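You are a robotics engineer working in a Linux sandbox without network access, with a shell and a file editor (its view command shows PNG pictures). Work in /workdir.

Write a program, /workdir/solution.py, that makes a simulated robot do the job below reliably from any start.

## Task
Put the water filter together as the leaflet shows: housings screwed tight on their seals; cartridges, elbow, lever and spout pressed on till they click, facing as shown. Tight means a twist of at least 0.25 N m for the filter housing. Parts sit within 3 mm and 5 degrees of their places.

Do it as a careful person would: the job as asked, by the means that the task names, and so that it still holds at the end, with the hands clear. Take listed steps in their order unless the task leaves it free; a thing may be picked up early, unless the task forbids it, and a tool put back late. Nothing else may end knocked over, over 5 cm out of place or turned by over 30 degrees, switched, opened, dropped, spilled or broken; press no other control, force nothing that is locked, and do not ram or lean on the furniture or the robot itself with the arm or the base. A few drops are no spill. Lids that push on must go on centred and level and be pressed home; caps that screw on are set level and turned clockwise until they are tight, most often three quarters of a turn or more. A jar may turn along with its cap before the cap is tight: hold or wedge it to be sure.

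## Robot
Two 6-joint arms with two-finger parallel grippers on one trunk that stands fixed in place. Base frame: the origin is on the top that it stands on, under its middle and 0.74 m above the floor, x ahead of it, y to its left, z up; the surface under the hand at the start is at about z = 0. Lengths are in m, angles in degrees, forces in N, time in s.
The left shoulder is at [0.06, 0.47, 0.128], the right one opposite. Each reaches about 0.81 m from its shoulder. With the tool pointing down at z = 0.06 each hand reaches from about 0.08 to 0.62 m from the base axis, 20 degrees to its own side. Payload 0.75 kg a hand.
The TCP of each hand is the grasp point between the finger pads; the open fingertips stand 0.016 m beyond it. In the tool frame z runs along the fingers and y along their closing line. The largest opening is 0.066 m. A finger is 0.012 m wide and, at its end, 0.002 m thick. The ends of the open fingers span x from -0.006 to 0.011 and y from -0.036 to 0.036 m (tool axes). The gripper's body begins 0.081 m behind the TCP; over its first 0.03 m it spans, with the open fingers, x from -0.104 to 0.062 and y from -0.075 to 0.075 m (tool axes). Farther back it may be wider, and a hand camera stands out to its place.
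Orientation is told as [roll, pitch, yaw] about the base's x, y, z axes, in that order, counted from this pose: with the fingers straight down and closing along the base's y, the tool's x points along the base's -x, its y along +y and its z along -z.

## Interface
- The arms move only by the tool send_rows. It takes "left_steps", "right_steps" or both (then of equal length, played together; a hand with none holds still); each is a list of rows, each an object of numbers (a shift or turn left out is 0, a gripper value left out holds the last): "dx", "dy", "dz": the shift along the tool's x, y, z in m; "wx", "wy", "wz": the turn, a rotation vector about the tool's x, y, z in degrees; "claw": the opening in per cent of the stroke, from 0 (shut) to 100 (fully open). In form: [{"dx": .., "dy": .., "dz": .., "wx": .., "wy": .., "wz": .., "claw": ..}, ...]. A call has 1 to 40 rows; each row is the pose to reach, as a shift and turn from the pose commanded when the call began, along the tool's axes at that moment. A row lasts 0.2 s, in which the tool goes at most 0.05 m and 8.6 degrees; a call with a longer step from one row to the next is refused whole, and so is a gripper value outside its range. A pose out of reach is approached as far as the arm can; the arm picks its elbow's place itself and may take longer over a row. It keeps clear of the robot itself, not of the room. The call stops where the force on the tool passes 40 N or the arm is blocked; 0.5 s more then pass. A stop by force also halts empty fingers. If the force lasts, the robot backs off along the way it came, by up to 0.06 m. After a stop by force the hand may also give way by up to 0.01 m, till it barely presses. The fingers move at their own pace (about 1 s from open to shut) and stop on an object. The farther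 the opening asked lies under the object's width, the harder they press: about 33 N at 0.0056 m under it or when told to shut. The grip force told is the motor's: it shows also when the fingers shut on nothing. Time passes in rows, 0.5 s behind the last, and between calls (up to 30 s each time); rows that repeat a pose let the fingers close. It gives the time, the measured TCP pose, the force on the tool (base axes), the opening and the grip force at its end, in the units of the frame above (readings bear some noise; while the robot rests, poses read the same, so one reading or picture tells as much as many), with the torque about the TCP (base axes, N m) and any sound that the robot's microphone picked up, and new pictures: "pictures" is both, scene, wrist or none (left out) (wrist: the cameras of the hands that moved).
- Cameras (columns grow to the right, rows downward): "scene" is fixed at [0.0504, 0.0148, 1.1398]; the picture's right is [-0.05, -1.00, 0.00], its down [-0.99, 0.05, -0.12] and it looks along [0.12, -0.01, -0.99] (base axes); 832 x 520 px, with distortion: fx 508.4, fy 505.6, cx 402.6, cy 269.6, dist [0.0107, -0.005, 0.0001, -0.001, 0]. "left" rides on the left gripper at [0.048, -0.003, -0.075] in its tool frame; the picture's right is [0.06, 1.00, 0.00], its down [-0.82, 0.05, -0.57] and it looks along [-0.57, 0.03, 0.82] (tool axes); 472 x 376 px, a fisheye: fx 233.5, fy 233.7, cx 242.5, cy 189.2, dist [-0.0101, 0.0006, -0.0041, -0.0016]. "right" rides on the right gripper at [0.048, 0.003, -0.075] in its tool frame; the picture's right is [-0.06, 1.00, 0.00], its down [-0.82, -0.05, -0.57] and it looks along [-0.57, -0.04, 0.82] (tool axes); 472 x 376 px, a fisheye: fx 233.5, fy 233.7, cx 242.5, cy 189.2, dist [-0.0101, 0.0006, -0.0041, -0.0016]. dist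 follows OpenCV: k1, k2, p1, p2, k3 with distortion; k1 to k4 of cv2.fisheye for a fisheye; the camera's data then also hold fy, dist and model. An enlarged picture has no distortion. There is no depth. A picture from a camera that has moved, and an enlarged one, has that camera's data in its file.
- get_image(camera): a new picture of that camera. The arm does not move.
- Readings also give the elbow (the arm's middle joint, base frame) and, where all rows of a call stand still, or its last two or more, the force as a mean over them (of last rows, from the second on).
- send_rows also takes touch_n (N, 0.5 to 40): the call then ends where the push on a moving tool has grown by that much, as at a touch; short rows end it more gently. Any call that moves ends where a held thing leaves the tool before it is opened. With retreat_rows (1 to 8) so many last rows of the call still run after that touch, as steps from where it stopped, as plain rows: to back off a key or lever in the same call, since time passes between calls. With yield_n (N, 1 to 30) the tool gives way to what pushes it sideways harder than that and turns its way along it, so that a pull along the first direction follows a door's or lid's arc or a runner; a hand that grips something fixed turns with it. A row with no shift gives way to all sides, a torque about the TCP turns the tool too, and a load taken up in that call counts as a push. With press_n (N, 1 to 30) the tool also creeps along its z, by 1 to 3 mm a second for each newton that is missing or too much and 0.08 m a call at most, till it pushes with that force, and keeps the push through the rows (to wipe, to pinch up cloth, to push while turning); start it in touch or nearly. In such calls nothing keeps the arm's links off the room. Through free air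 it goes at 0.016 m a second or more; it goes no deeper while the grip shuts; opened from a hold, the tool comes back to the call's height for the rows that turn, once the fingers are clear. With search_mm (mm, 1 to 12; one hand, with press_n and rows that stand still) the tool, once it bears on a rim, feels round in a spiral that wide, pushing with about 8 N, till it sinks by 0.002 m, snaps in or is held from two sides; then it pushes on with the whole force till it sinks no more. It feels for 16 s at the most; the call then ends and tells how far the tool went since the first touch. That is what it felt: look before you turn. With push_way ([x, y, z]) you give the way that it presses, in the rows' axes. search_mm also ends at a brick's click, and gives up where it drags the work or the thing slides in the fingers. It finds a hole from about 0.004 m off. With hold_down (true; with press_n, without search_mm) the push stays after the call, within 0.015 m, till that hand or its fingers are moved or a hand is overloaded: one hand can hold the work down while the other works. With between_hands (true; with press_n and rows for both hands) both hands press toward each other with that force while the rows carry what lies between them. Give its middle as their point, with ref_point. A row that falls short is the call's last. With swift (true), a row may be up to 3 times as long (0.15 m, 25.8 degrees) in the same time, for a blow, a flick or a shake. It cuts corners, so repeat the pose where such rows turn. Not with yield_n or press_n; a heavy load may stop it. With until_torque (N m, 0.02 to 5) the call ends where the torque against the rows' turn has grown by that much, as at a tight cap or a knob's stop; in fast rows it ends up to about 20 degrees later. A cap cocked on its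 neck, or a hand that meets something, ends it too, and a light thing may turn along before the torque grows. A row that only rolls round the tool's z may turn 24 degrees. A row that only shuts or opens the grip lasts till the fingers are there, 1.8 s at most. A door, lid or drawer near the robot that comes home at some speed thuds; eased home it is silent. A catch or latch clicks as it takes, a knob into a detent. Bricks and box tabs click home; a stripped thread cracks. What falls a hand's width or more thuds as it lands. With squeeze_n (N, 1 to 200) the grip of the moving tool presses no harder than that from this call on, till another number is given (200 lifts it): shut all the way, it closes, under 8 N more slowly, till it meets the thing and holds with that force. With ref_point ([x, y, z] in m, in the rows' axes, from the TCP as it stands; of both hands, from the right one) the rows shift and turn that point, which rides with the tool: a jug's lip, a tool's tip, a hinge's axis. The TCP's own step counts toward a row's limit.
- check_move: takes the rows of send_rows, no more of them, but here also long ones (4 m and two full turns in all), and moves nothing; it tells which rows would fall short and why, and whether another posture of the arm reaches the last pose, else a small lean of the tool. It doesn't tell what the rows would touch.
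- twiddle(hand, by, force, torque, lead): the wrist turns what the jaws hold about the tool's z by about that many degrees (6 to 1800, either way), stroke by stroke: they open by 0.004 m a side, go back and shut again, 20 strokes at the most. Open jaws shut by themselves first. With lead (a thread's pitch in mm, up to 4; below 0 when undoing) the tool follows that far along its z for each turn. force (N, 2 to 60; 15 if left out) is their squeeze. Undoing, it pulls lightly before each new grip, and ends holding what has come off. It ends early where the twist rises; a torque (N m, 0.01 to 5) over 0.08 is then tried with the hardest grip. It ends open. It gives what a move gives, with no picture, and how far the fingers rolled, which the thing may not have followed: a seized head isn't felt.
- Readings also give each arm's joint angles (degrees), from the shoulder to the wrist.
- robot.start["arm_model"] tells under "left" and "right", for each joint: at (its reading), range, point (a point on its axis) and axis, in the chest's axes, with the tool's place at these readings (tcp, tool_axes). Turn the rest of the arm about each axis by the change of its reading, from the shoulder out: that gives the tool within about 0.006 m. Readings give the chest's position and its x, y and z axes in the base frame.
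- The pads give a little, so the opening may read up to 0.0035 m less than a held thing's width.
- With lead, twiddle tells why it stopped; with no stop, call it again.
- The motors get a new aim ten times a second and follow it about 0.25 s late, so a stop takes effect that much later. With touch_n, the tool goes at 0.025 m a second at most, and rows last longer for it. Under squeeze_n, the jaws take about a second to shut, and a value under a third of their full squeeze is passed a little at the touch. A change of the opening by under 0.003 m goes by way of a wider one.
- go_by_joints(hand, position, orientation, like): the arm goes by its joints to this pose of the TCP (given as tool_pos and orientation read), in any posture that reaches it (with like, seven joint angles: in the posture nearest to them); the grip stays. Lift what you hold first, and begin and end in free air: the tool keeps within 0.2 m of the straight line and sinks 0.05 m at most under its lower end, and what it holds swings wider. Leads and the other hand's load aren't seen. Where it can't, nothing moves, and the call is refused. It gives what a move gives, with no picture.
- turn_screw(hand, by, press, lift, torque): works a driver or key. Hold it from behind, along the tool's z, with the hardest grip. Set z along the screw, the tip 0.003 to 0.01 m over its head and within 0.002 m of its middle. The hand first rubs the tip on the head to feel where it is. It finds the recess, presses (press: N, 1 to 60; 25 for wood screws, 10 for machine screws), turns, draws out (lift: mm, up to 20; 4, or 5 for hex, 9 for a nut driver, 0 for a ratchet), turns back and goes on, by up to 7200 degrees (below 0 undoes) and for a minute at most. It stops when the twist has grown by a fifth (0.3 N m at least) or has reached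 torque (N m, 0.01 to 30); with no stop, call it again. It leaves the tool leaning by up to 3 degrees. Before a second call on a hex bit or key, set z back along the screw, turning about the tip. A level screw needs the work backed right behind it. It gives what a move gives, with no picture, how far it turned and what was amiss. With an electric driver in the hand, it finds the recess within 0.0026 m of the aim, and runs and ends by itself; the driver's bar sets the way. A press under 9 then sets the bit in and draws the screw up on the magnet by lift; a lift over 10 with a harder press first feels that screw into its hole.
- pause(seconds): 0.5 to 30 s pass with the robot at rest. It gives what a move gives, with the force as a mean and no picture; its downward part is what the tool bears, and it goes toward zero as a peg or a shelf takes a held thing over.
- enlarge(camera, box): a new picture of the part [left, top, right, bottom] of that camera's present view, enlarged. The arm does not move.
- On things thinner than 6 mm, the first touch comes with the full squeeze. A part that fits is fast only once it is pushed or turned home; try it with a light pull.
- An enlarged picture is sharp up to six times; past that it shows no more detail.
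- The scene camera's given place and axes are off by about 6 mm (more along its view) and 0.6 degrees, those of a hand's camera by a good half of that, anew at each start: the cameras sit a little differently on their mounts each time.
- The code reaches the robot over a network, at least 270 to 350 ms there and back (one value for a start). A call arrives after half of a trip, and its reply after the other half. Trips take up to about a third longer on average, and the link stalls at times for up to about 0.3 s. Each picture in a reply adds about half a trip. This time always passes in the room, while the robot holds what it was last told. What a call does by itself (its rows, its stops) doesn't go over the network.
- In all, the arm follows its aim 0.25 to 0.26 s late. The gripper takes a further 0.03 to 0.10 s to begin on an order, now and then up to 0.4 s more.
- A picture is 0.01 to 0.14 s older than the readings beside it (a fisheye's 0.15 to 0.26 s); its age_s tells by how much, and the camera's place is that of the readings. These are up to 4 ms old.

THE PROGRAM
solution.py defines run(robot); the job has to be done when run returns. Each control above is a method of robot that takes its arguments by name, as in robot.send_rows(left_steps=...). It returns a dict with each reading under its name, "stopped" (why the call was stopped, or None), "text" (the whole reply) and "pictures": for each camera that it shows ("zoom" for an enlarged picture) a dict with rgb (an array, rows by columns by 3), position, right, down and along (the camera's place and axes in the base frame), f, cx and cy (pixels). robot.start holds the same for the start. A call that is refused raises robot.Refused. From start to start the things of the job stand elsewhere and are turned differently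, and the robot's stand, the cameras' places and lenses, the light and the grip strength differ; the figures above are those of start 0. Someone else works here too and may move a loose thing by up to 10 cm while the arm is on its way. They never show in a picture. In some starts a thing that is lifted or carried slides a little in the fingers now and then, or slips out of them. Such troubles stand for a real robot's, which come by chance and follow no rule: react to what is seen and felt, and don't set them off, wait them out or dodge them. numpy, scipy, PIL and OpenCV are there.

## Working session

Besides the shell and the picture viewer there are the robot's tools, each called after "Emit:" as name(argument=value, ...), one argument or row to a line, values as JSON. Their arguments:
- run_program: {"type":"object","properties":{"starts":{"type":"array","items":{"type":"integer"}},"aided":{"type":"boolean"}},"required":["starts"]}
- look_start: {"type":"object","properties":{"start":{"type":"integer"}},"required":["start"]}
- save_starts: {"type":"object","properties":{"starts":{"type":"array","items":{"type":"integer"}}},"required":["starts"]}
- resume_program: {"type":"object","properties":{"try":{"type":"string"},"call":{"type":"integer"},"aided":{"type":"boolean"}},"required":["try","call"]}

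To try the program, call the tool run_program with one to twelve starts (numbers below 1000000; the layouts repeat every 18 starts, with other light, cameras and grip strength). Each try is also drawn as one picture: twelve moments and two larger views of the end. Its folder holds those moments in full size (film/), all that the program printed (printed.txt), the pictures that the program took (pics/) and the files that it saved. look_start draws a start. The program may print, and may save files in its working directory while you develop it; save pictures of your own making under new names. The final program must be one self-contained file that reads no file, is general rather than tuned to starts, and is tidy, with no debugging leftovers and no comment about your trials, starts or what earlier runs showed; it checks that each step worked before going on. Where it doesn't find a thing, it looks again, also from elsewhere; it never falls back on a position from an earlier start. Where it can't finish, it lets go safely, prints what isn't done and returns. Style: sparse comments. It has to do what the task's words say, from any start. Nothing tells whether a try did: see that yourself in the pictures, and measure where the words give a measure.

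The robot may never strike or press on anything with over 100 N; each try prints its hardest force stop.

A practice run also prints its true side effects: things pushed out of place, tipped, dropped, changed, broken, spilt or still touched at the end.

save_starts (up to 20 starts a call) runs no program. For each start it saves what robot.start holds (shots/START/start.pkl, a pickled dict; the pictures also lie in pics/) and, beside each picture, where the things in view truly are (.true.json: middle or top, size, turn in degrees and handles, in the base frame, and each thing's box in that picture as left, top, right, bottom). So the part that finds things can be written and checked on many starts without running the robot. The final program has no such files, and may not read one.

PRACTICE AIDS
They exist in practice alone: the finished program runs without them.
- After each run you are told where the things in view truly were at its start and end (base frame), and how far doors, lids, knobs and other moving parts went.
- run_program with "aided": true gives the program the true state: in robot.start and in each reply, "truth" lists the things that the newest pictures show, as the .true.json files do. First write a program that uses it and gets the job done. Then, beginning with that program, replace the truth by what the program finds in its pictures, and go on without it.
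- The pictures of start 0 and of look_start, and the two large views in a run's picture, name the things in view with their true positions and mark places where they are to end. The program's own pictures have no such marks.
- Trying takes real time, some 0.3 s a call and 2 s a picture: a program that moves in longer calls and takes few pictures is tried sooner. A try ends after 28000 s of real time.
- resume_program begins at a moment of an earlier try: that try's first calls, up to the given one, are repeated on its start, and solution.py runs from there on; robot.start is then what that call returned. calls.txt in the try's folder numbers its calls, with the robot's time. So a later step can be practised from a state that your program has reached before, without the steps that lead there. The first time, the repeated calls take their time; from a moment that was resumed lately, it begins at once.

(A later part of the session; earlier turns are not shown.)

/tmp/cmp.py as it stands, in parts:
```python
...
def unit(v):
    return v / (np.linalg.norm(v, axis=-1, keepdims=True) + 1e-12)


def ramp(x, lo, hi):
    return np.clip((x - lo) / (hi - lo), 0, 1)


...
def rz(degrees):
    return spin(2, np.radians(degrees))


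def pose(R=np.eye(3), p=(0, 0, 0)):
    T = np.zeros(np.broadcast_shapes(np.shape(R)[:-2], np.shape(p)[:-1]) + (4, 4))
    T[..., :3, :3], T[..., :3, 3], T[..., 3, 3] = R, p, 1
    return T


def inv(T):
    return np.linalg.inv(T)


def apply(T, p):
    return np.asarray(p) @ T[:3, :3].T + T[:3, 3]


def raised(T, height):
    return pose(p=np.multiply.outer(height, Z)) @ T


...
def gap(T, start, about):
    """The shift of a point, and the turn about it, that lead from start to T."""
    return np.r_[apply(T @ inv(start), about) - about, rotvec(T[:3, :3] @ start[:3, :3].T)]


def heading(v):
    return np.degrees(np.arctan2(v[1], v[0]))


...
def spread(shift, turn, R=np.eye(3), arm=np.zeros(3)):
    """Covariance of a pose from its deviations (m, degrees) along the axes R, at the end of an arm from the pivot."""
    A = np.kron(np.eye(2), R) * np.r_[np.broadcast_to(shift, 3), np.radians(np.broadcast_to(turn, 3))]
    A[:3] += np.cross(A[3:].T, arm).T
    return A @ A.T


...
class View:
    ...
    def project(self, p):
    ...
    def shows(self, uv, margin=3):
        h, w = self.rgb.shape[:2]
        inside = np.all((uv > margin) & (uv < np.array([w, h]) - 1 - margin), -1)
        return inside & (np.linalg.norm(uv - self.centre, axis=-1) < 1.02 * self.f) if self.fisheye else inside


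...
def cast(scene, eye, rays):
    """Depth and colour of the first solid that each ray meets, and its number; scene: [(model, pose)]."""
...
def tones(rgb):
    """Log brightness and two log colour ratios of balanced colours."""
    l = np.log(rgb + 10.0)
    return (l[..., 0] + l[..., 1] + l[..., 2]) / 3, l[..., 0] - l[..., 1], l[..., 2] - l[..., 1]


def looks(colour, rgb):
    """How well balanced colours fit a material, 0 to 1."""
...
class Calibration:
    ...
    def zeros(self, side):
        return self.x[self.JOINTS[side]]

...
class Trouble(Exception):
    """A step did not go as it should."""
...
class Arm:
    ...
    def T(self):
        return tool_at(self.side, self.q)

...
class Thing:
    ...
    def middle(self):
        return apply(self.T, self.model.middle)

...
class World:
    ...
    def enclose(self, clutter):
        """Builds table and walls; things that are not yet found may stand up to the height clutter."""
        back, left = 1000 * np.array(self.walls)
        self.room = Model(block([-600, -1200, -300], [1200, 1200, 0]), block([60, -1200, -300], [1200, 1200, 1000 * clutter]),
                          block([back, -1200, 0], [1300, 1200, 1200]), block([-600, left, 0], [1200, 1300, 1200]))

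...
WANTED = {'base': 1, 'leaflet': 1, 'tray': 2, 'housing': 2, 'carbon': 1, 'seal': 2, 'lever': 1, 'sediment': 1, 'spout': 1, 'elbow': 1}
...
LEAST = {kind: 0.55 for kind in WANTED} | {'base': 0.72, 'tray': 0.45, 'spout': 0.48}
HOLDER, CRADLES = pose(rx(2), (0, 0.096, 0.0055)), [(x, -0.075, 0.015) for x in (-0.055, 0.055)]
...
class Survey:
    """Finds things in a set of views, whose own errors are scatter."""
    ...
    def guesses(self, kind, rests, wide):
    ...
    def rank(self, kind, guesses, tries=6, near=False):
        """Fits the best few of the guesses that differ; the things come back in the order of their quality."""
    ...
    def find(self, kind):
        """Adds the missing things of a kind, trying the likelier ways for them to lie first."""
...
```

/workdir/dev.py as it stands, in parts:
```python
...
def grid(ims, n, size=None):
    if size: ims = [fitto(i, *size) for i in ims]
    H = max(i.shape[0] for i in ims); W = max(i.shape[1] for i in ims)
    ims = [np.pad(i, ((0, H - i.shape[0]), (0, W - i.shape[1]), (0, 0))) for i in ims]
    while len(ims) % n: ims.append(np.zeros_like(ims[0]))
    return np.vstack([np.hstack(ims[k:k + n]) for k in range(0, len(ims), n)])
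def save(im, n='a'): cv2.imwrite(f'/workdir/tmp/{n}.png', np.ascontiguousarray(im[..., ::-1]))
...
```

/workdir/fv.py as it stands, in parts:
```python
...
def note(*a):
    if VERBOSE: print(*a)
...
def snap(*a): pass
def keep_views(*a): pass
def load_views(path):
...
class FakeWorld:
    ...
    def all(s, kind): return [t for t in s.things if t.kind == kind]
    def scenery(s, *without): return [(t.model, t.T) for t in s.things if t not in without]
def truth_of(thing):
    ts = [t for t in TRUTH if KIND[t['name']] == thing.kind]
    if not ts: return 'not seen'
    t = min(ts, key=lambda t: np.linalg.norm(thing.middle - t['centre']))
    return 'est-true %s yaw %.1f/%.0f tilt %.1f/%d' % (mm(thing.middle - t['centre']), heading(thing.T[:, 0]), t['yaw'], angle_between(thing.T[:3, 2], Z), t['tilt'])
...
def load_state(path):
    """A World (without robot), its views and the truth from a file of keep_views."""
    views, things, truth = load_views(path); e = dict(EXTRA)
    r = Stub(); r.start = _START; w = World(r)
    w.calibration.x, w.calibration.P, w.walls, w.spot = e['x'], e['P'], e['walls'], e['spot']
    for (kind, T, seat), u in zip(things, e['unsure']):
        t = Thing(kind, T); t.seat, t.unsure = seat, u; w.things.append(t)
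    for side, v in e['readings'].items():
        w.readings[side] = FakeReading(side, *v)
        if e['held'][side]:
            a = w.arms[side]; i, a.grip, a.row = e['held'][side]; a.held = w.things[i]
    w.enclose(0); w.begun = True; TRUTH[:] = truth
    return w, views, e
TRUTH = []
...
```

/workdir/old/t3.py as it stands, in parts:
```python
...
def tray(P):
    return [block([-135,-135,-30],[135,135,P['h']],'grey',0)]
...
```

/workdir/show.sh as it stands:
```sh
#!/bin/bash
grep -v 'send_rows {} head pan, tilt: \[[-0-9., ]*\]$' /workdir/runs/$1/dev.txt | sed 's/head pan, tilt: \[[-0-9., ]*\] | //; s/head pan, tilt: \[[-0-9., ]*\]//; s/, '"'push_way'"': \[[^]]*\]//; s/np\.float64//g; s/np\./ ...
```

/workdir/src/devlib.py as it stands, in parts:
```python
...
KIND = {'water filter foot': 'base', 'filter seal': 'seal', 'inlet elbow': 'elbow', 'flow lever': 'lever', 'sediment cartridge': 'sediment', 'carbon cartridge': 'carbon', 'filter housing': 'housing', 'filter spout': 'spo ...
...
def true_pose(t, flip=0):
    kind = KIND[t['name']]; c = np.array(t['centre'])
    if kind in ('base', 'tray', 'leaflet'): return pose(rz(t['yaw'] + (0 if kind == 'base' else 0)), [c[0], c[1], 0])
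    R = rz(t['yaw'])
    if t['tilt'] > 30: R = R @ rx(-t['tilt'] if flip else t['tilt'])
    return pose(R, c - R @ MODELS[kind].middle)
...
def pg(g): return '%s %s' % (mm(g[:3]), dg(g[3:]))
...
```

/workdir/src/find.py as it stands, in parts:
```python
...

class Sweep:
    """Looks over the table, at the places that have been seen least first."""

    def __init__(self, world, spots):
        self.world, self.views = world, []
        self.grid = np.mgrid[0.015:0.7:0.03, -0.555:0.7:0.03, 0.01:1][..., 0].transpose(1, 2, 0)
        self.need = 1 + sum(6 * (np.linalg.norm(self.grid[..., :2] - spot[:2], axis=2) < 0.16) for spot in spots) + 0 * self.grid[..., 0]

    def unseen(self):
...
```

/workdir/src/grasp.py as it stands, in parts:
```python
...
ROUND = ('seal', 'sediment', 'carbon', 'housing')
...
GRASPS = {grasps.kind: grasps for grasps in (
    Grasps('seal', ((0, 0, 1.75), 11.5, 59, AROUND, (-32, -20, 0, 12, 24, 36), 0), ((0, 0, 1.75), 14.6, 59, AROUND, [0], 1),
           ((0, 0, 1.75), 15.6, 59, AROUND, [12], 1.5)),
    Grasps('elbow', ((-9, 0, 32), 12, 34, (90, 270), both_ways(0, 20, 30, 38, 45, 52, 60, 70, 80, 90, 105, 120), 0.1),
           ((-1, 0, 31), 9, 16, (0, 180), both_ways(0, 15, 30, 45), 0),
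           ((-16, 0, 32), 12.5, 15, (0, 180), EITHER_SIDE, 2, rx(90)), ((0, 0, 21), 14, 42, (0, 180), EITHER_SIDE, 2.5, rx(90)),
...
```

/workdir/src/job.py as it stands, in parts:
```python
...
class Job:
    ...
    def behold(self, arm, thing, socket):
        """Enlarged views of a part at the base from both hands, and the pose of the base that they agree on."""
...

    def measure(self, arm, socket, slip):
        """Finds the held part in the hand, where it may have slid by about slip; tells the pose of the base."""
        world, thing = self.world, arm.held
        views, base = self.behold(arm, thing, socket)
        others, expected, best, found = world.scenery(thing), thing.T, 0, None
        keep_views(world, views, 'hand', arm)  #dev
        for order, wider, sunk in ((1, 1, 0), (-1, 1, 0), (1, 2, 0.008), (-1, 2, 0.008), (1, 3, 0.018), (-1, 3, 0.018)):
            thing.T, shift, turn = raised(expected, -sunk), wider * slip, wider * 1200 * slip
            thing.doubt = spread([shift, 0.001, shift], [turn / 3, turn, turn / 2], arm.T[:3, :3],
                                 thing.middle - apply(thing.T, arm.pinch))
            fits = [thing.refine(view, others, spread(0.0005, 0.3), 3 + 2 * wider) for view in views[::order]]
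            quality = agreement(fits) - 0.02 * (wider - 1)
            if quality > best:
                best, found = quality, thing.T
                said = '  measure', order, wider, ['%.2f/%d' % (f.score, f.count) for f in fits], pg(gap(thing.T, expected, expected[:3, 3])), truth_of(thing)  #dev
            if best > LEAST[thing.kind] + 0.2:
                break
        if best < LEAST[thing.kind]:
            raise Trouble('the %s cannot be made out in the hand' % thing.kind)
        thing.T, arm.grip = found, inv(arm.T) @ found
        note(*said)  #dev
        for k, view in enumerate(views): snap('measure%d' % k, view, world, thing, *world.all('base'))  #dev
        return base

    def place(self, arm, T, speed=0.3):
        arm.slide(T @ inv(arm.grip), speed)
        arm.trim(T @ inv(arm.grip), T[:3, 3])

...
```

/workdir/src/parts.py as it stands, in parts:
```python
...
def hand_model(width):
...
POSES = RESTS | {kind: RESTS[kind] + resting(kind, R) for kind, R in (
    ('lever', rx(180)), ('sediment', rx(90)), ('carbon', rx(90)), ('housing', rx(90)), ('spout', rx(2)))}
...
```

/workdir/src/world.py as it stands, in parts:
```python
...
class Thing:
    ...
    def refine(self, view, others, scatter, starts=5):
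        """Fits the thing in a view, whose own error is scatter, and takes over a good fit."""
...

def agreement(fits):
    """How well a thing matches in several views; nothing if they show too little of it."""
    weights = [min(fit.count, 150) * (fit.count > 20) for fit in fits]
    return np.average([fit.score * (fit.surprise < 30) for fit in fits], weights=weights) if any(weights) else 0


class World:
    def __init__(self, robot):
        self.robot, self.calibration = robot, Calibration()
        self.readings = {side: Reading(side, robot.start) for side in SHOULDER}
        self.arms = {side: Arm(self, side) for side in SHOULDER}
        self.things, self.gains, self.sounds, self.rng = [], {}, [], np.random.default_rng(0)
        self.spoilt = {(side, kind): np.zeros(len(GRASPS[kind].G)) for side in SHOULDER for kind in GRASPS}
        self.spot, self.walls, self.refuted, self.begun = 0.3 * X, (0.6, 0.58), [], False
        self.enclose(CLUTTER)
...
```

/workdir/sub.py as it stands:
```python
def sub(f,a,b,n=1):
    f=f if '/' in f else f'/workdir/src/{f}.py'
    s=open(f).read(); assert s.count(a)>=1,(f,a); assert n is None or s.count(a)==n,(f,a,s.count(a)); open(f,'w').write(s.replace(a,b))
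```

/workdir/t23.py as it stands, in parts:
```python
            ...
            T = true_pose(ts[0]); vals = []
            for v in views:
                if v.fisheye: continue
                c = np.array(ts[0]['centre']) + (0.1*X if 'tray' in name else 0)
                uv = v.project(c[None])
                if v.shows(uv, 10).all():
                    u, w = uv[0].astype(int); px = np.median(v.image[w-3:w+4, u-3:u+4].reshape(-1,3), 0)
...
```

View /workdir/tmp/a.png

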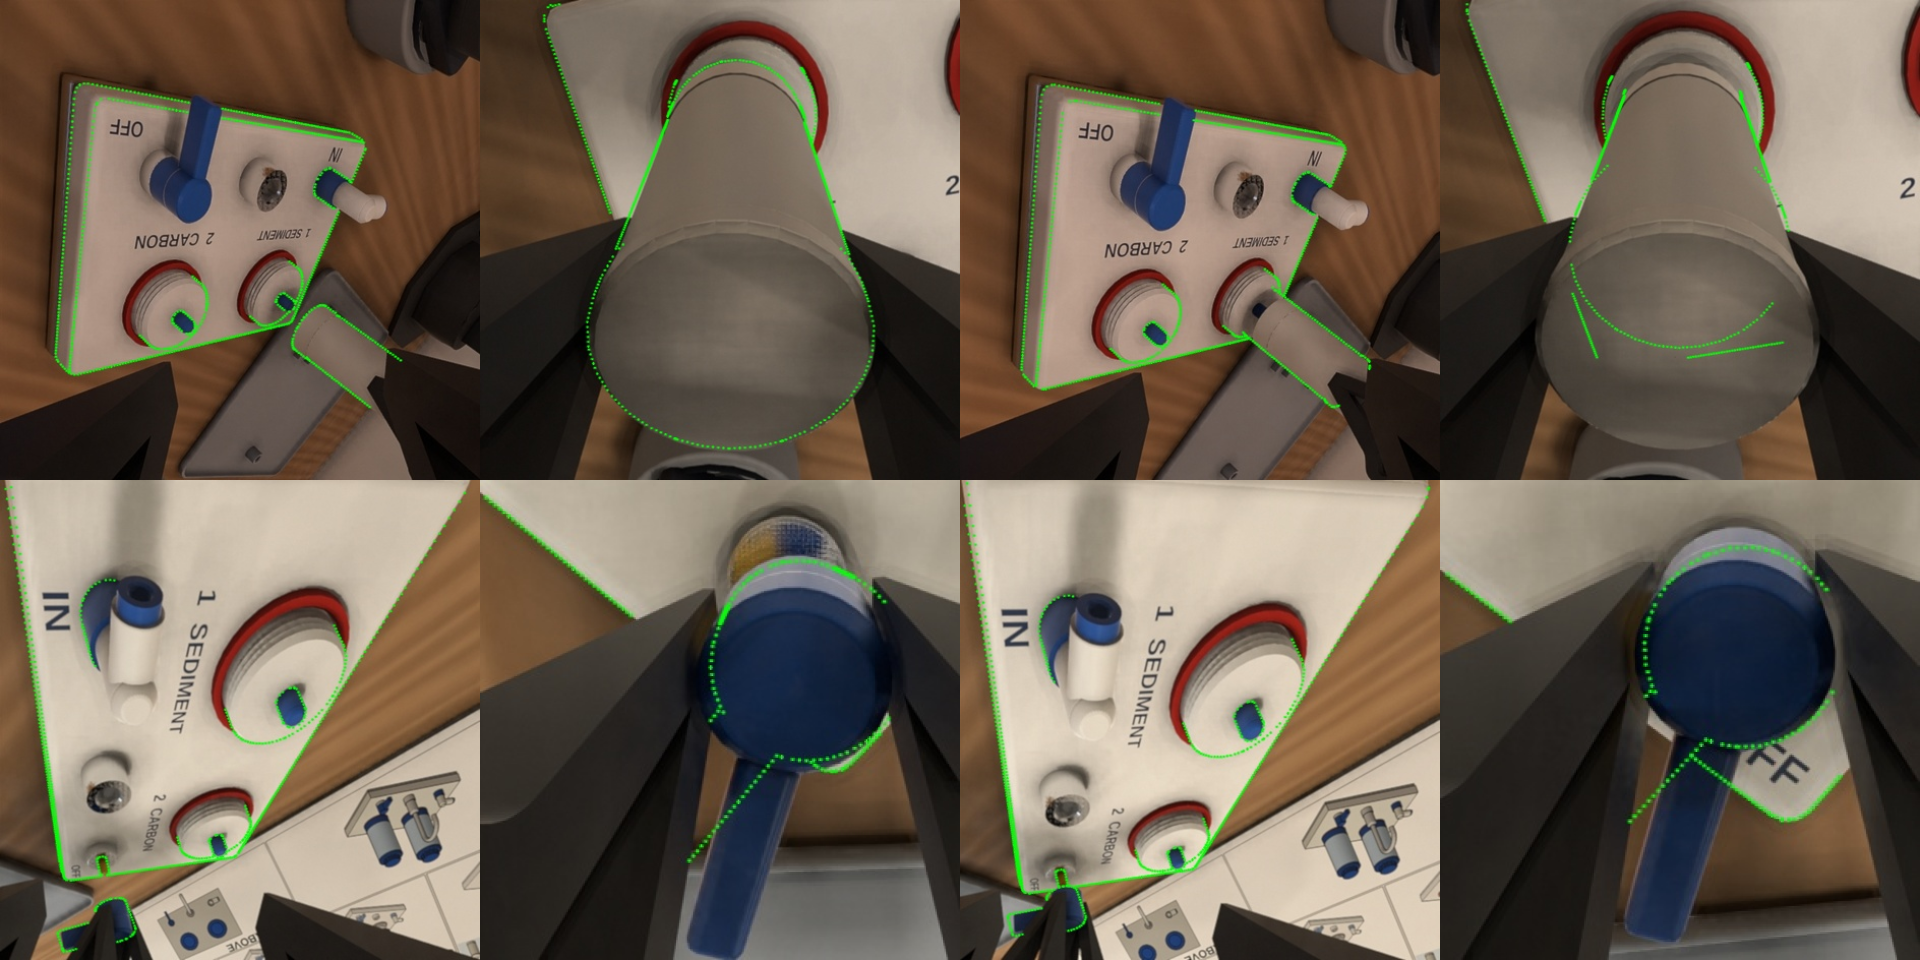

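```bash
cd /workdir && python - <<'E'
from sub import sub
s = open('src/job.py').read()
a, b = s.index('    def measure(self, arm, socket, slip):'), s.index('    def place(self, arm, T, speed=0.3):')
s = s[:a] + '''    def measure(self, arm, socket, slip):
        """Finds the held part in the hand, where it may have slid by about slip; tells the pose of the base."""
        views, base = self.behold(arm, arm.held, socket)
        keep_views(self.world, views, 'hand', arm)  #dev
        find_in_hand(self.world, arm, views, slip)
        for k, view in enumerate(views): snap('measure%d' % k, view, self.world, arm.held, *self.world.all('base'))  #dev
        return base

''' + s[b:]
open('src/job.py', 'w').write(s)
s = open('src/world.py').read()
a, b = s.index('def agreement(fits):'), s.index('class World:')
open('src/world.py', 'w').write(s[:a] + s[b:])
sub('find', '''class Sweep:''', '''def find_in_hand(world, arm, views, slip):
    """Fits the held part in some views, allowing for more and more of a slide while it matches badly."""
    thing, found = arm.held, []
    others, expected = world.scenery(thing), thing.T
    for order, wider, sunk in ((1, 1, 0), (-1, 1, 0), (1, 2, 0.008), (-1, 2, 0.008), (1, 3, 0.018), (-1, 3, 0), (-1, 3, 0.018)):
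        thing.T, shift, turn = raised(expected, -sunk), wider * slip, wider * 1200 * slip
        lever = thing.middle - apply(thing.T, arm.pinch)
        thing.doubt = spread([shift, 0.001, shift], [turn / 3, turn, turn / 2], arm.T[:3, :3], lever) + \\
            spread(0, [0, 0, 6 * (wider - 1)], thing.T[:3, :3], lever)
        fits = [thing.refine(view, others, spread(0.0005, 0.3), 3 + 2 * wider) for view in views[::order]]
        counts, scores = np.array([(fit.count * (fit.count > 20), fit.score * (fit.surprise < 30)) for fit in fits]).T
        found.append((counts @ (scores - 0.4) - 4 * wider, counts @ scores / max(counts.sum(), 1), thing.T, ['%.2f/%d' % (f.score, f.count) for f in fits], order, wider))
        _, quality, thing.T, *said = max(found, key=lambda entry: entry[0])
        if quality > LEAST[thing.kind] + 0.27:
            break
    note('  measure', len(found), *said, pg(gap(thing.T, expected, expected[:3, 3])), truth_of(thing))  #dev
    if quality < LEAST[thing.kind]:
        raise Trouble('the %s cannot be made out in the hand' % thing.kind)
    arm.grip = inv(arm.T) @ thing.T


class Sweep:''')
E
cat > t28.py <<'E'
# benchmark of find_in_hand on saved views
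import fv, dev, sys
from fv import *
from multiprocessing import Pool
def one(f):
    w, views, e = load_state(f); said = []
    dev.note = lambda *a: said.append(' '.join(map(str, a[1:-1])))
    arm = [a for a in w.arms.values() if a.held][0]; th = arm.held
    if sys.argv[2] != 'all' and th.kind not in sys.argv[2].split(','): return None
    t0 = time.process_time()
    try: find_in_hand(w, arm, views, 0.003); ok = True
    except Trouble: ok = False
    ts = [t for t in e['seen'] if KIND[t['name']] == th.kind]; b = [t for t in e['seen'] if KIND[t['name']] == 'base']
    if not ts or not b: return None
    t = min(ts, key=lambda t: np.linalg.norm(th.middle - t['centre'])); base, = w.all('base')
    err = apply(inv(base.T), th.middle) - apply(inv(true_pose(b[0])), t['centre'])
    yaw = 0 if th.kind in ROUND else (heading(th.T[:, 0]) - heading(base.T[:, 0]) - t['yaw'] + b[0]['yaw'] + 180) % 360 - 180
    return f, th.kind, ok, err * 1000, yaw, said[-1], time.process_time() - t0
if __name__ == '__main__':
    out = [r for r in Pool(2).map(one, sorted(glob.glob(f'runs/{sys.argv[1]}/hand*.pkl'))) if r]
    for kind in GRASPS:
        rs = [r for r in out if r[1] == kind]
        if not rs: continue
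        E = np.array([r[3] for r in rs]); print(kind, len(rs), 'median', np.median(E, 0).round(1), 'p90 xy', np.percentile(np.linalg.norm(E[:, :2], axis=1), 90).round(1), 'cpu %.1f' % np.mean([r[6] for r in rs]))
        for r in rs:
            if not r[2] or np.linalg.norm(r[3][:2]) > 3.5 or abs(r[3][2]) > 3.5 or abs(r[4]) > 5: print('    ', r[0][9:], r[2], r[3].round(1), round(r[4]), r[5])
E
time OMP_NUM_THREADS=1 python t28.py '022*' all
```

```text
seal 57 median [ 0.  -0.2 -0.3] p90 xy 1.0 cpu 0.6
elbow 33 median [ 0.1  0.1 -0.1] p90 xy 1.3 cpu 0.9
lever 37 median [-0.2 -0.  -1.1] p90 xy 1.7 cpu 1.2
     start37/hand0260.pkl False [-6.4 -2.2 -0.6] -25 7 ['0.45/212', '0.42/59'] -1 3 [0.0, -0.0, -0.0] [0.0, 0.0, 0.0]
     start37/hand0309.pkl False [-2.9 -1.4  0.1] -14 7 ['0.48/221', '0.78/29'] -1 3 [-0.7, -1.3, -0.3] [1.6, -0.7, 13.6]
     start43/hand0252.pkl False [-0.4  0.3 -1.4] 0 7 ['0.56/132', '0.47/217'] 1 1 [-0.5, -0.7, 1.2] [0.2, 0.4, 0.4]
sediment 31 median [ 0.1 -0.1 -0.4] p90 xy 1.1 cpu 0.9
     start53/hand0336.pkl True [ -0.    0.5 -24. ] 0 7 ['0.72/102', '0.56/83'] 1 1 [-0.5, 0.3, 2.4] [0.0, -0.3, 0.1]
     start53/hand0343.pkl True [  0.5  -0.4 -17. ] 0 7 ['0.63/83', '0.75/101'] -1 1 [-0.2, -0.2, 8.1] [-0.6, 0.1, 0.1]
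     start53/hand0362.pkl True [  0.1   0.1 -11.4] 0 7 ['0.70/80', '0.71/108'] -1 1 [-0.5, -1.9, 5.3] [-0.9, 0.3, -0.5]
     start53/hand0371.pkl True [  0.4  -0.6 -12.9] 0 7 ['0.71/74', '0.65/119'] -1 3 [-0.9, -0.7, 14.3] [-0.9, 0.4, 6.1]
carbon 24 median [ 0.1 -0.1 -0.5] p90 xy 1.6 cpu 1.7
housing 86 median [ 0.   0.2 -0.5] p90 xy 1.7 cpu 0.4
     start45/hand0543.pkl False [ 1.  -0.7 -1.6] 0 7 ['0.55/300', '0.48/172'] -1 1 [-0.0, -0.2, -0.9] [-0.6, 0.1, 0.3]
spout 26 median [ 0.8  0.3 -0.9] p90 xy 3.7 cpu 3.2
     start44/hand0652.pkl False [ 2.   3.2 -1. ] 3 7 ['0.41/171', '0.51/346'] 1 1 [-0.1, 6.2, 2.2] [2.9, 0.5, -4.3]
     start44/hand0661.pkl True [-0.3  2.  -6. ] 1 7 ['0.40/168', '0.57/419'] 1 1 [0.1, -0.1, 1.5] [0.0, 0.2, -0.9]
     start46/hand0597.pkl True [ 1.7  4.4 -0.8] 0 7 ['0.41/162', '0.73/195'] 1 1 [-1.2, 7.7, 0.1] [3.0, 0.7, -0.1]
     start46/hand0604.pkl True [ 2.5 -2.5 -1.6] 0 7 ['0.45/187', '0.67/205'] 1 1 [2.8, -7.7, -2.4] [-4.2, -1.1, -0.7]
     start53/hand0690.pkl True [ 4.8 -1.8 -0.2] 0 7 ['0.46/83', '0.85/141'] 1 1 [-5.0, -7.3, 1.9] [-3.2, 2.2, 0.1]
real	2m42.938s
user	4m49.779s
sys	0m12.335s
```

```bash
cd /workdir && python - <<'E'
from sub import sub
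sub('/workdir/fv.py', "    w.enclose(0); w.begun = True; TRUTH[:] = truth\n", """    for v in views:
        if len(v.blockers) == 6:
            for k, side in ((0, 'left'), (3, 'right')): v.blockers[k] = hand_model(round(w.readings[side].width, 4)), v.blockers[k][1]
    w.enclose(0); w.begun = True; TRUTH[:] = truth
""")
sub('find', "(1, 3, 0.018), (-1, 3, 0), (-1, 3, 0.018)):", "(1, 3, 0.018), (-1, 3, -0.01), (-1, 3, 0.018)):")
E
time OMP_NUM_THREADS=1 python t28.py '022*' lever,sediment,spout
```

```text
lever 37 median [ 0.   0.2 -1.2] p90 xy 1.7 cpu 0.4
     start37/hand0309.pkl True [-6.2 -1.6  0.7] -27 7 ['0.78/131', '0.57/43'] -1 1 [-0.8, -1.2, 0.2] [0.3, -1.2, 1.2]
sediment 31 median [ 0.1 -0.1 -0.3] p90 xy 1.1 cpu 0.9
     start53/hand0336.pkl True [ -0.1   0.6 -23.8] 0 7 ['0.75/106', '0.59/89'] 1 1 [-0.4, 0.4, 2.5] [0.2, -0.3, 0.1]
spout 26 median [ 0.7  0.1 -1.3] p90 xy 2.7 cpu 3.3
     start44/hand0652.pkl True [ 2.2  2.9 -7. ] 1 7 ['0.55/294', '0.45/144'] -1 2 [0.0, 11.6, -1.7] [6.6, 1.3, -5.8]
real	1m23.835s
user	2m6.280s
sys	0m6.572s
```

```bash
cd /workdir && for r in 37 38 40 41 42 43 44 45 46 47 48 53; do echo "$r: $(./show.sh 022_start$r | grep -m2 'rank spout' | cut -d' ' -f6-12 | cut -c1-75 | tr '\n' ' ') lowered: $(./show.sh 022_start$r | sed -n '/DONE second housing/,$p' | grep -c lowered)"; done; python - <<'E'
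import fv
from fv import *
ims=[]
for r in (37, 38, 42, 47):
    f = sorted(glob.glob(f'runs/022_start{r}/views*'))[0]
    w, views, e = load_state(f)
    t = [t for t in TRUTH if KIND[t['name']] == 'spout'][0]
    got = []
    for v in views[1::2]:
        uv = v.project(np.array(t['centre']) + [[0, 0, -0.085], [0, 0, 0.085], [0.04, 0, 0.05], [-0.04, 0, 0.05]])
        if v.shows(uv[:2].mean(0)[None])[0]:
            c = uv.mean(0).astype(int); s = int(0.11 * v.f / np.linalg.norm(v.T[:3, 3] - t['centre']))
            got.append(np.pad(v.rgb, ((s, s), (s, s), (0, 0)))[max(c[1], 0):c[1] + 2 * s, max(c[0], 0):c[0] + 2 * s])
    print(r, len(got), [g.shape for g in got])
    ims += (got + [np.zeros((9, 9, 3), np.uint8)] * 3)[:3]
save(grid(ims, 6, (320, 320)))
E
```

```text
37: spout ['0.80/0.43','0.80/0.28','0.80/0.27','0.80/0.24','0.80/0.17'] (False, spout ['0.64/0.56','0.62/0.47','0.61/0.40','0.65/0.39','0.61/0.31'] (False,  lowered: 0
38: spout ['0.80/0.68','0.80/0.49','0.80/0.23','0.80/0.19','0.80/0.19'] (False, spout ['1.00/0.77'] (True,'est-true [-3.0,-2.3,-2.6] yaw -92.0/-93 tilt  lowered: 1
40: spout ['0.80/0.67','0.80/0.27','0.80/0.21','0.80/0.21','0.80/0.21'] (False, spout ['1.00/0.79'] (True,'est-true [3.3,-7.9,-1.5] yaw -93.9/-93 tilt  lowered: 1
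41: spout ['0.80/0.57','0.80/0.28','0.80/0.23','0.80/0.19','0.80/0.17'] (False, spout ['1.00/0.81'] (True,'est-true [-0.5,2.8,-2.5] yaw -88.2/-90 tilt  lowered: 2
42: spout ['0.80/0.76','0.80/0.30','0.80/0.26','0.80/0.25','0.80/0.21'] (False, spout ['1.00/0.76'] (True,'est-true [-10.6,4.0,-0.7] yaw -91.8/-92 tilt  lowered: 1
43: spout ['0.80/0.64','0.80/0.31','0.80/0.23','0.80/0.19','0.80/0.16'] (False, spout ['1.00/0.79'] (True,'est-true [1.9,0.1,0.6] yaw -90.4/-90 tilt  lowered: 1
44: spout ['0.80/0.70','0.80/0.52','0.80/0.28','0.80/0.23','0.80/0.19'] (False, spout ['1.00/0.80'] (True,'est-true [-7.5,3.7,0.4] yaw -82.3/-83 tilt  lowered: 4
45: spout ['0.80/0.68','0.80/0.35','0.80/0.33','0.80/0.32','0.80/0.29'] (False, spout ['1.00/0.83'] (True,'est-true [-0.6,-1.3,-0.6] yaw -92.0/-91 tilt  lowered: 1
46: spout ['0.80/0.69','0.80/0.36','0.80/0.31','0.80/0.24','0.80/0.18'] (False, spout ['1.00/0.85'] (True,'est-true [0.2,4.1,-0.5] yaw -84.6/-85 tilt  lowered: 1
47: spout ['0.80/0.75','0.80/0.24','0.80/0.23','0.80/0.22','0.80/0.20'] (False, spout ['1.00/0.84'] (True,'est-true [1.7,1.6,0.3] yaw -100.3/-100 tilt  lowered: 0
48: spout ['0.80/0.58','0.80/0.30','0.80/0.26','0.80/0.25','0.80/0.25'] (False, spout ['1.00/0.78'] (True,'est-true [0.1,-4.8,-1.7] yaw -91.1/-90 tilt  lowered: 1
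53: spout ['0.80/0.77','0.80/0.31','0.80/0.23','0.80/0.22','0.80/0.16'] (False, spout ['1.00/0.85'] (True,'est-true [0.0,1.3,-4.2] yaw -103.9/-105 tilt  lowered: 2
37 1 [(144, 144, 3)]
38 3 [(150, 150, 3), (172, 172, 3), (316, 316, 3)]
42 1 [(170, 170, 3)]
47 2 [(160, 160, 3), (188, 188, 3)]
```

View /workdir/tmp/a.png

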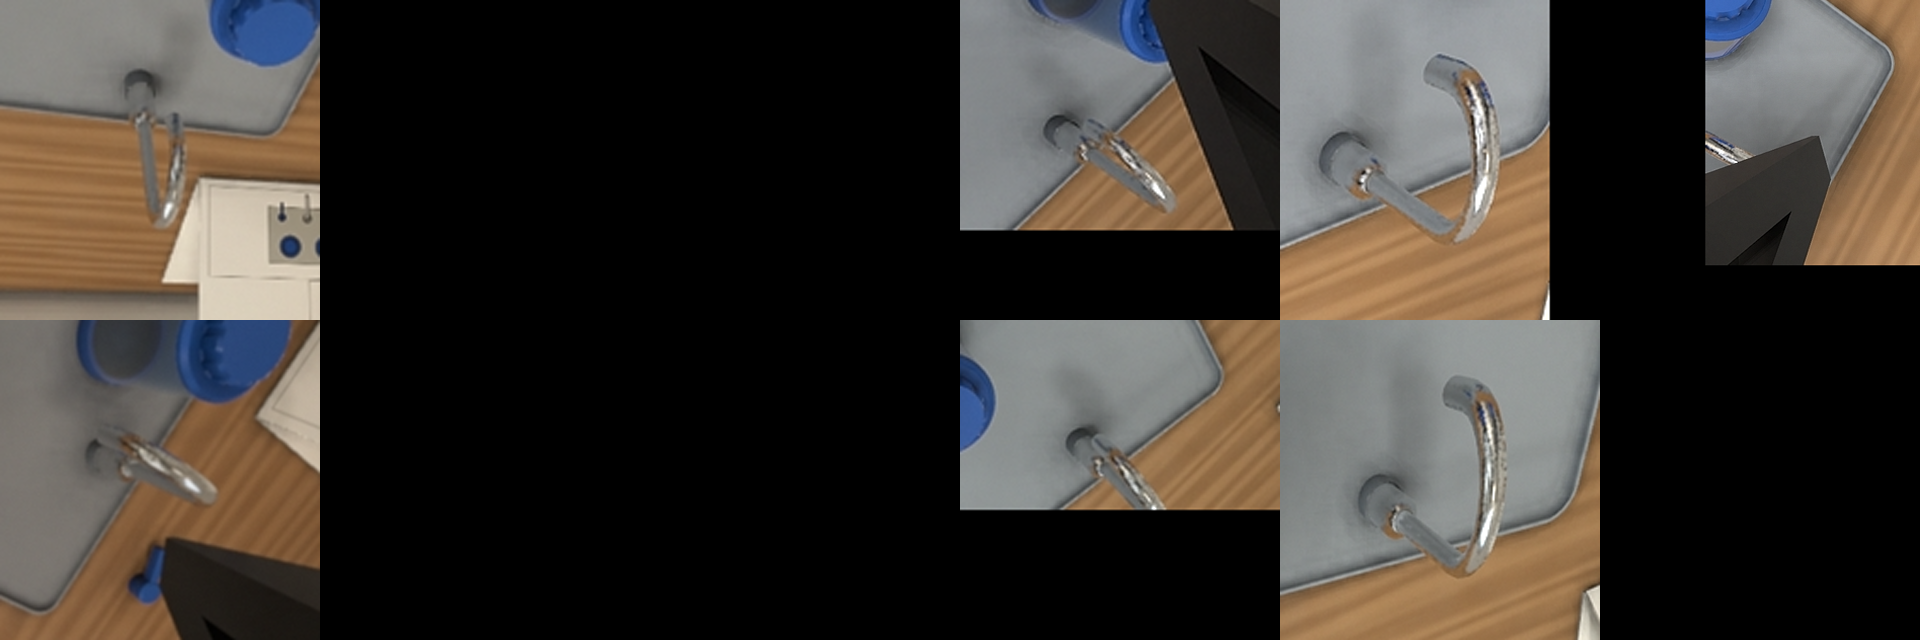

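```bash
cd /workdir && cat > t29.py <<'E'
import fv, dev, sys
from fv import *
from multiprocessing import Pool
fv.VERBOSE = False
AXIS = np.array([(0, 0, z) for z in range(15, 130, 8)] + [(0, 30 * np.cos(a) - 30, 130 + 30 * np.sin(a)) for a in np.arange(0, 3.2, 0.26)]) / 1000
def sparkle(view, T, others):
    p, eye = apply(T, AXIS), view.T[:3, 3]
    along, ray = unit(np.gradient(p, axis=0)), unit(p - eye)
    mirrored = 2 * np.sum(ray * along, 1)[:, None] * along - ray
    keep = (mirrored[:, 2] > 0.2) & view.shows(view.project(p)) & (cast([*others, *view.blockers], eye, ray)[0] > np.linalg.norm(p - eye, axis=1))
    across = unit(np.cross(along, ray))[:, None] * np.linspace(-0.003, 0.003, 7)[:, None]
    rgb = cv2.remap(view.image, np.float32(view.project(p[:, None] + across)), None, cv2.INTER_LINEAR)
    return np.c_[tones(rgb)[0].std(1), looks('wood', rgb).mean(1), tones(rgb)[0].max(1)][keep]
def one(f):
    w, views, e = load_state(f); out = []
    old = w.all('spout')
    for t in old: w.things.remove(t)
    near = 'near' in f
    if near and (not old or load_views(f)[1][e['index']][0] != 'spout'): return []
    if not near and not any(t.kind == 'tray' for t in w.things):
        s = Survey(w, views, spread(0.004, 0.7)); w.begun = False
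        for k in WANTED:
            if k != 'spout': s.find(k)
    s = Survey(w, views, spread(0.004, 0.7), (old[0].middle[:2] - 0.03, old[0].middle[:2] + 0.03) if near else None)
    holders = [tray.T @ pose(rz(a)) @ HOLDER for tray in w.all('tray') for a in range(0, 360, 90)]
    things = ([] if near else s.rank('spout', [(0.8, T, T[:3, 3] + Z) for T in holders], 8)[:2]) + s.rank('spout', s.guesses('spout', POSES['spout'], False), near=near)[:4]
    tr = [t for t in TRUTH if KIND[t['name']] == 'spout'][0]
    for t in things:
        S = np.vstack([sparkle(v, t.T, w.scenery()) for v in views if not v.fisheye])
        if len(S): out.append((np.linalg.norm(t.middle - tr['centre']) < 0.016, f[9:], t.quality, len(S), np.median(S, 0), np.mean(ramp(S[:, 0], 0.04, 0.1) * (1 - S[:, 1])), t.T[2, 2]))
    return out
if __name__ == '__main__':
    fs = [f for d in sorted(glob.glob('runs/022*')) for f in sorted(glob.glob(d + '/views*'))[:1] + sorted(glob.glob(d + '/near*'))] + sorted(glob.glob('runs/022_start47/views*'))[1:5]
    rs = [r for out in Pool(2).map(one, fs, 1) for r in out]
    for r in sorted((r for r in rs if r[0]), key=lambda r: r[5]): print('T', r[1], 'q %.2f n %d' % r[2:4], r[4].round(2), 'g %.2f up %.1f' % r[5:])
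    for r in sorted((r for r in rs if not r[0] and r[2] > 0.35), key=lambda r: -r[5] * r[2])[:14]: print('F', r[1], 'q %.2f n %d' % r[2:4], r[4].round(2), 'g %.2f up %.1f' % r[5:])
E
time OMP_NUM_THREADS=1 python t29.py
```

```text
T start37/views0052.pkl q 0.53 n 5 [0.02 0.   4.51] g 0.00 up 1.0
T start43/views0051.pkl q 0.46 n 5 [0.02 0.   4.62] g 0.00 up 1.0
T start37/views0052.pkl q 0.56 n 5 [0.04 0.25 4.55] g 0.23 up 1.0
T start47/views0598.pkl q 0.41 n 47 [0.05 1.   4.57] g 0.23 up -0.3
T start48/near0063.pkl q 0.31 n 15 [0.12 0.29 5.01] g 0.60 up 1.0
T start41/views0056.pkl q 0.52 n 5 [0.07 0.   4.86] g 0.60 up 1.0
T start41/views0056.pkl q 0.57 n 5 [0.08 0.   4.84] g 0.61 up 1.0
T start47/views0632.pkl q 0.70 n 32 [0.36 0.33 4.85] g 0.67 up -0.1
T start47/near0585.pkl q 0.69 n 84 [0.36 0.29 5.01] g 0.69 up -0.0
T start37/views0052.pkl q 0.43 n 5 [0.12 0.15 4.86] g 0.70 up 1.0
T start47/views0621.pkl q 0.62 n 56 [0.33 0.16 5.04] g 0.72 up -0.0
T start47/views0598.pkl q 0.64 n 44 [0.34 0.27 4.88] g 0.73 up -0.0
T start47/views0610.pkl q 0.62 n 27 [0.14 0.   4.82] g 0.73 up -0.0
T start47/views0598.pkl q 0.67 n 44 [0.35 0.27 4.91] g 0.74 up -0.0
T start47/views0621.pkl q 0.68 n 54 [0.38 0.26 4.99] g 0.74 up -0.0
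T start47/views0621.pkl q 0.65 n 53 [0.27 0.29 4.96] g 0.76 up -0.0
T start47/near0585.pkl q 0.71 n 84 [0.33 0.24 5.06] g 0.76 up -0.0
T start47/views0621.pkl q 0.69 n 56 [0.39 0.26 4.99] g 0.78 up -0.0
T start47/near0585.pkl q 0.68 n 84 [0.32 0.25 5.02] g 0.78 up -0.0
T start47/near0066.pkl q 0.84 n 15 [0.24 0.04 5.07] g 0.82 up 1.0
T start40/views0056.pkl q 0.67 n 5 [0.1  0.   5.05] g 0.82 up 1.0
T start47/views0056.pkl q 0.75 n 9 [0.28 0.   5.12] g 0.83 up 1.0
T start48/views0053.pkl q 0.58 n 5 [0.17 0.   5.07] g 0.83 up 1.0
T start43/near0060.pkl q 0.79 n 15 [0.2  0.05 5.1 ] g 0.84 up 1.0
T start38/views0056.pkl q 0.68 n 12 [0.22 0.   5.  ] g 0.86 up 1.0
T start47/near0066.pkl q 0.84 n 15 [0.18 0.   5.05] g 0.89 up 1.0
T start43/near0060.pkl q 0.79 n 15 [0.16 0.   4.96] g 0.89 up 1.0
T start43/near0060.pkl q 0.79 n 15 [0.21 0.   5.01] g 0.90 up 1.0
T start45/near0060.pkl q 0.83 n 15 [0.17 0.   5.16] g 0.91 up 1.0
T start48/near0063.pkl q 0.78 n 15 [0.25 0.06 5.1 ] g 0.91 up 1.0
T start45/near0060.pkl q 0.83 n 15 [0.18 0.   5.19] g 0.92 up 1.0
T start47/near0066.pkl q 0.84 n 15 [0.3  0.   5.18] g 0.92 up 1.0
T start43/views0051.pkl q 0.57 n 5 [0.15 0.   5.03] g 0.92 up 1.0
T start38/near0066.pkl q 0.75 n 14 [0.23 0.01 5.22] g 0.92 up 1.0
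T start42/near0078.pkl q 0.76 n 14 [0.26 0.   5.37] g 0.93 up 1.0
T start44/near0091.pkl q 0.79 n 14 [0.19 0.01 5.04] g 0.94 up 1.0
T start38/near0066.pkl q 0.78 n 14 [0.23 0.   5.25] g 0.95 up 1.0
T start44/near0091.pkl q 0.80 n 14 [0.22 0.   5.08] g 0.95 up 1.0
T start42/near0078.pkl q 0.73 n 14 [0.25 0.   5.41] g 0.95 up 1.0
T start44/near0091.pkl q 0.80 n 14 [0.21 0.   4.91] g 0.96 up 1.0
T start45/near0060.pkl q 0.83 n 15 [0.26 0.   5.22] g 0.96 up 1.0
T start40/near0066.pkl q 0.79 n 14 [0.21 0.   5.19] g 0.96 up 1.0
T start38/views0056.pkl q 0.64 n 13 [0.21 0.   5.11] g 0.96 up 1.0
T start47/near0066.pkl q 0.84 n 15 [0.24 0.   5.19] g 0.96 up 1.0
T start43/views0051.pkl q 0.64 n 5 [0.15 0.   5.03] g 0.96 up 1.0
T start46/near0084.pkl q 0.85 n 13 [0.28 0.   5.07] g 0.96 up 1.0
T start48/near0063.pkl q 0.78 n 15 [0.26 0.   5.05] g 0.96 up 1.0
T start46/near0084.pkl q 0.85 n 13 [0.24 0.   5.18] g 0.97 up 1.0
T start48/near0063.pkl q 0.79 n 15 [0.2  0.   5.06] g 0.97 up 1.0
T start40/near0066.pkl q 0.80 n 14 [0.26 0.   5.23] g 0.97 up 1.0
T start43/near0060.pkl q 0.79 n 15 [0.18 0.   5.02] g 0.97 up 1.0
T start40/near0066.pkl q 0.79 n 14 [0.23 0.   5.29] g 0.97 up 1.0
T start38/near0066.pkl q 0.77 n 14 [0.24 0.   5.33] g 0.97 up 1.0
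T start53/near0061.pkl q 0.84 n 15 [0.25 0.   4.96] g 0.97 up 1.0
T start40/near0066.pkl q 0.80 n 14 [0.22 0.   5.25] g 0.98 up 1.0
T start46/views0055.pkl q 0.69 n 8 [0.22 0.   5.19] g 0.98 up 1.0
T start42/near0078.pkl q 0.76 n 14 [0.21 0.   5.13] g 0.98 up 1.0
T start42/near0078.pkl q 0.76 n 14 [0.25 0.   5.18] g 0.98 up 1.0
T start53/near0061.pkl q 0.84 n 15 [0.21 0.   4.93] g 0.99 up 1.0
T start44/views0063.pkl q 0.69 n 10 [0.26 0.   5.2 ] g 0.99 up 1.0
T start53/near0061.pkl q 0.84 n 15 [0.24 0.   5.1 ] g 0.99 up 1.0
T start42/views0059.pkl q 0.69 n 5 [0.14 0.   5.18] g 0.99 up 1.0
T start41/near0066.pkl q 0.82 n 14 [0.22 0.   5.05] g 0.99 up 1.0
T start38/views0056.pkl q 0.63 n 13 [0.2  0.   5.19] g 1.00 up 1.0
T start46/near0084.pkl q 0.85 n 13 [0.25 0.   5.17] g 1.00 up 1.0
T start45/views0050.pkl q 0.66 n 5 [0.17 0.   5.15] g 1.00 up 1.0
T start46/near0084.pkl q 0.85 n 13 [0.22 0.   5.04] g 1.00 up 1.0
T start41/near0066.pkl q 0.82 n 14 [0.21 0.   4.96] g 1.00 up 1.0
T start41/near0066.pkl q 0.82 n 14 [0.21 0.   5.01] g 1.00 up 1.0
T start42/views0059.pkl q 0.76 n 5 [0.16 0.   5.15] g 1.00 up 1.0
T start44/views0063.pkl q 0.70 n 10 [0.27 0.   5.21] g 1.00 up 1.0
T start44/views0063.pkl q 0.63 n 10 [0.18 0.   5.12] g 1.00 up 1.0
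T start45/views0050.pkl q 0.68 n 5 [0.19 0.   5.12] g 1.00 up 1.0
T start47/views0056.pkl q 0.71 n 8 [0.25 0.   5.09] g 1.00 up 1.0
T start53/views0051.pkl q 0.77 n 5 [0.17 0.   4.95] g 1.00 up 1.0
T start53/views0051.pkl q 0.69 n 5 [0.18 0.   5.  ] g 1.00 up 1.0
F start44/views0063.pkl q 0.42 n 5 [0.19 0.   5.19] g 1.00 up 1.0
F start38/views0056.pkl q 0.39 n 2 [0.16 0.   5.45] g 1.00 up 1.0
F start44/views0063.pkl q 0.52 n 6 [0.09 0.   4.59] g 0.68 up 1.0
F start42/views0059.pkl q 0.48 n 21 [0.1  0.   4.19] g 0.63 up -0.0
F start42/views0059.pkl q 0.39 n 28 [0.11 0.   4.47] g 0.66 up -0.1
F start48/views0053.pkl q 0.50 n 25 [0.07 0.   4.29] g 0.52 up -0.0
F start47/views0598.pkl q 0.40 n 40 [0.19 0.21 4.95] g 0.64 up -0.0
F start47/views0632.pkl q 0.42 n 37 [0.18 0.43 4.76] g 0.55 up -0.1
F start47/views0610.pkl q 0.43 n 26 [0.3  0.27 4.57] g 0.53 up -0.1
F start37/near0072.pkl q 0.46 n 66 [0.08 0.   4.46] g 0.47 up 0.0
F start48/views0053.pkl q 0.48 n 46 [0.07 0.   4.26] g 0.45 up -0.0
F start47/views0632.pkl q 0.42 n 28 [0.07 0.   4.69] g 0.50 up -0.0
F start37/near0072.pkl q 0.55 n 32 [0.08 0.29 4.38] g 0.37 up 0.2
F start40/views0056.pkl q 0.41 n 28 [0.07 0.   4.57] g 0.50 up -0.0
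real	4m16.646s
user	8m21.595s
sys	0m2.338s
```

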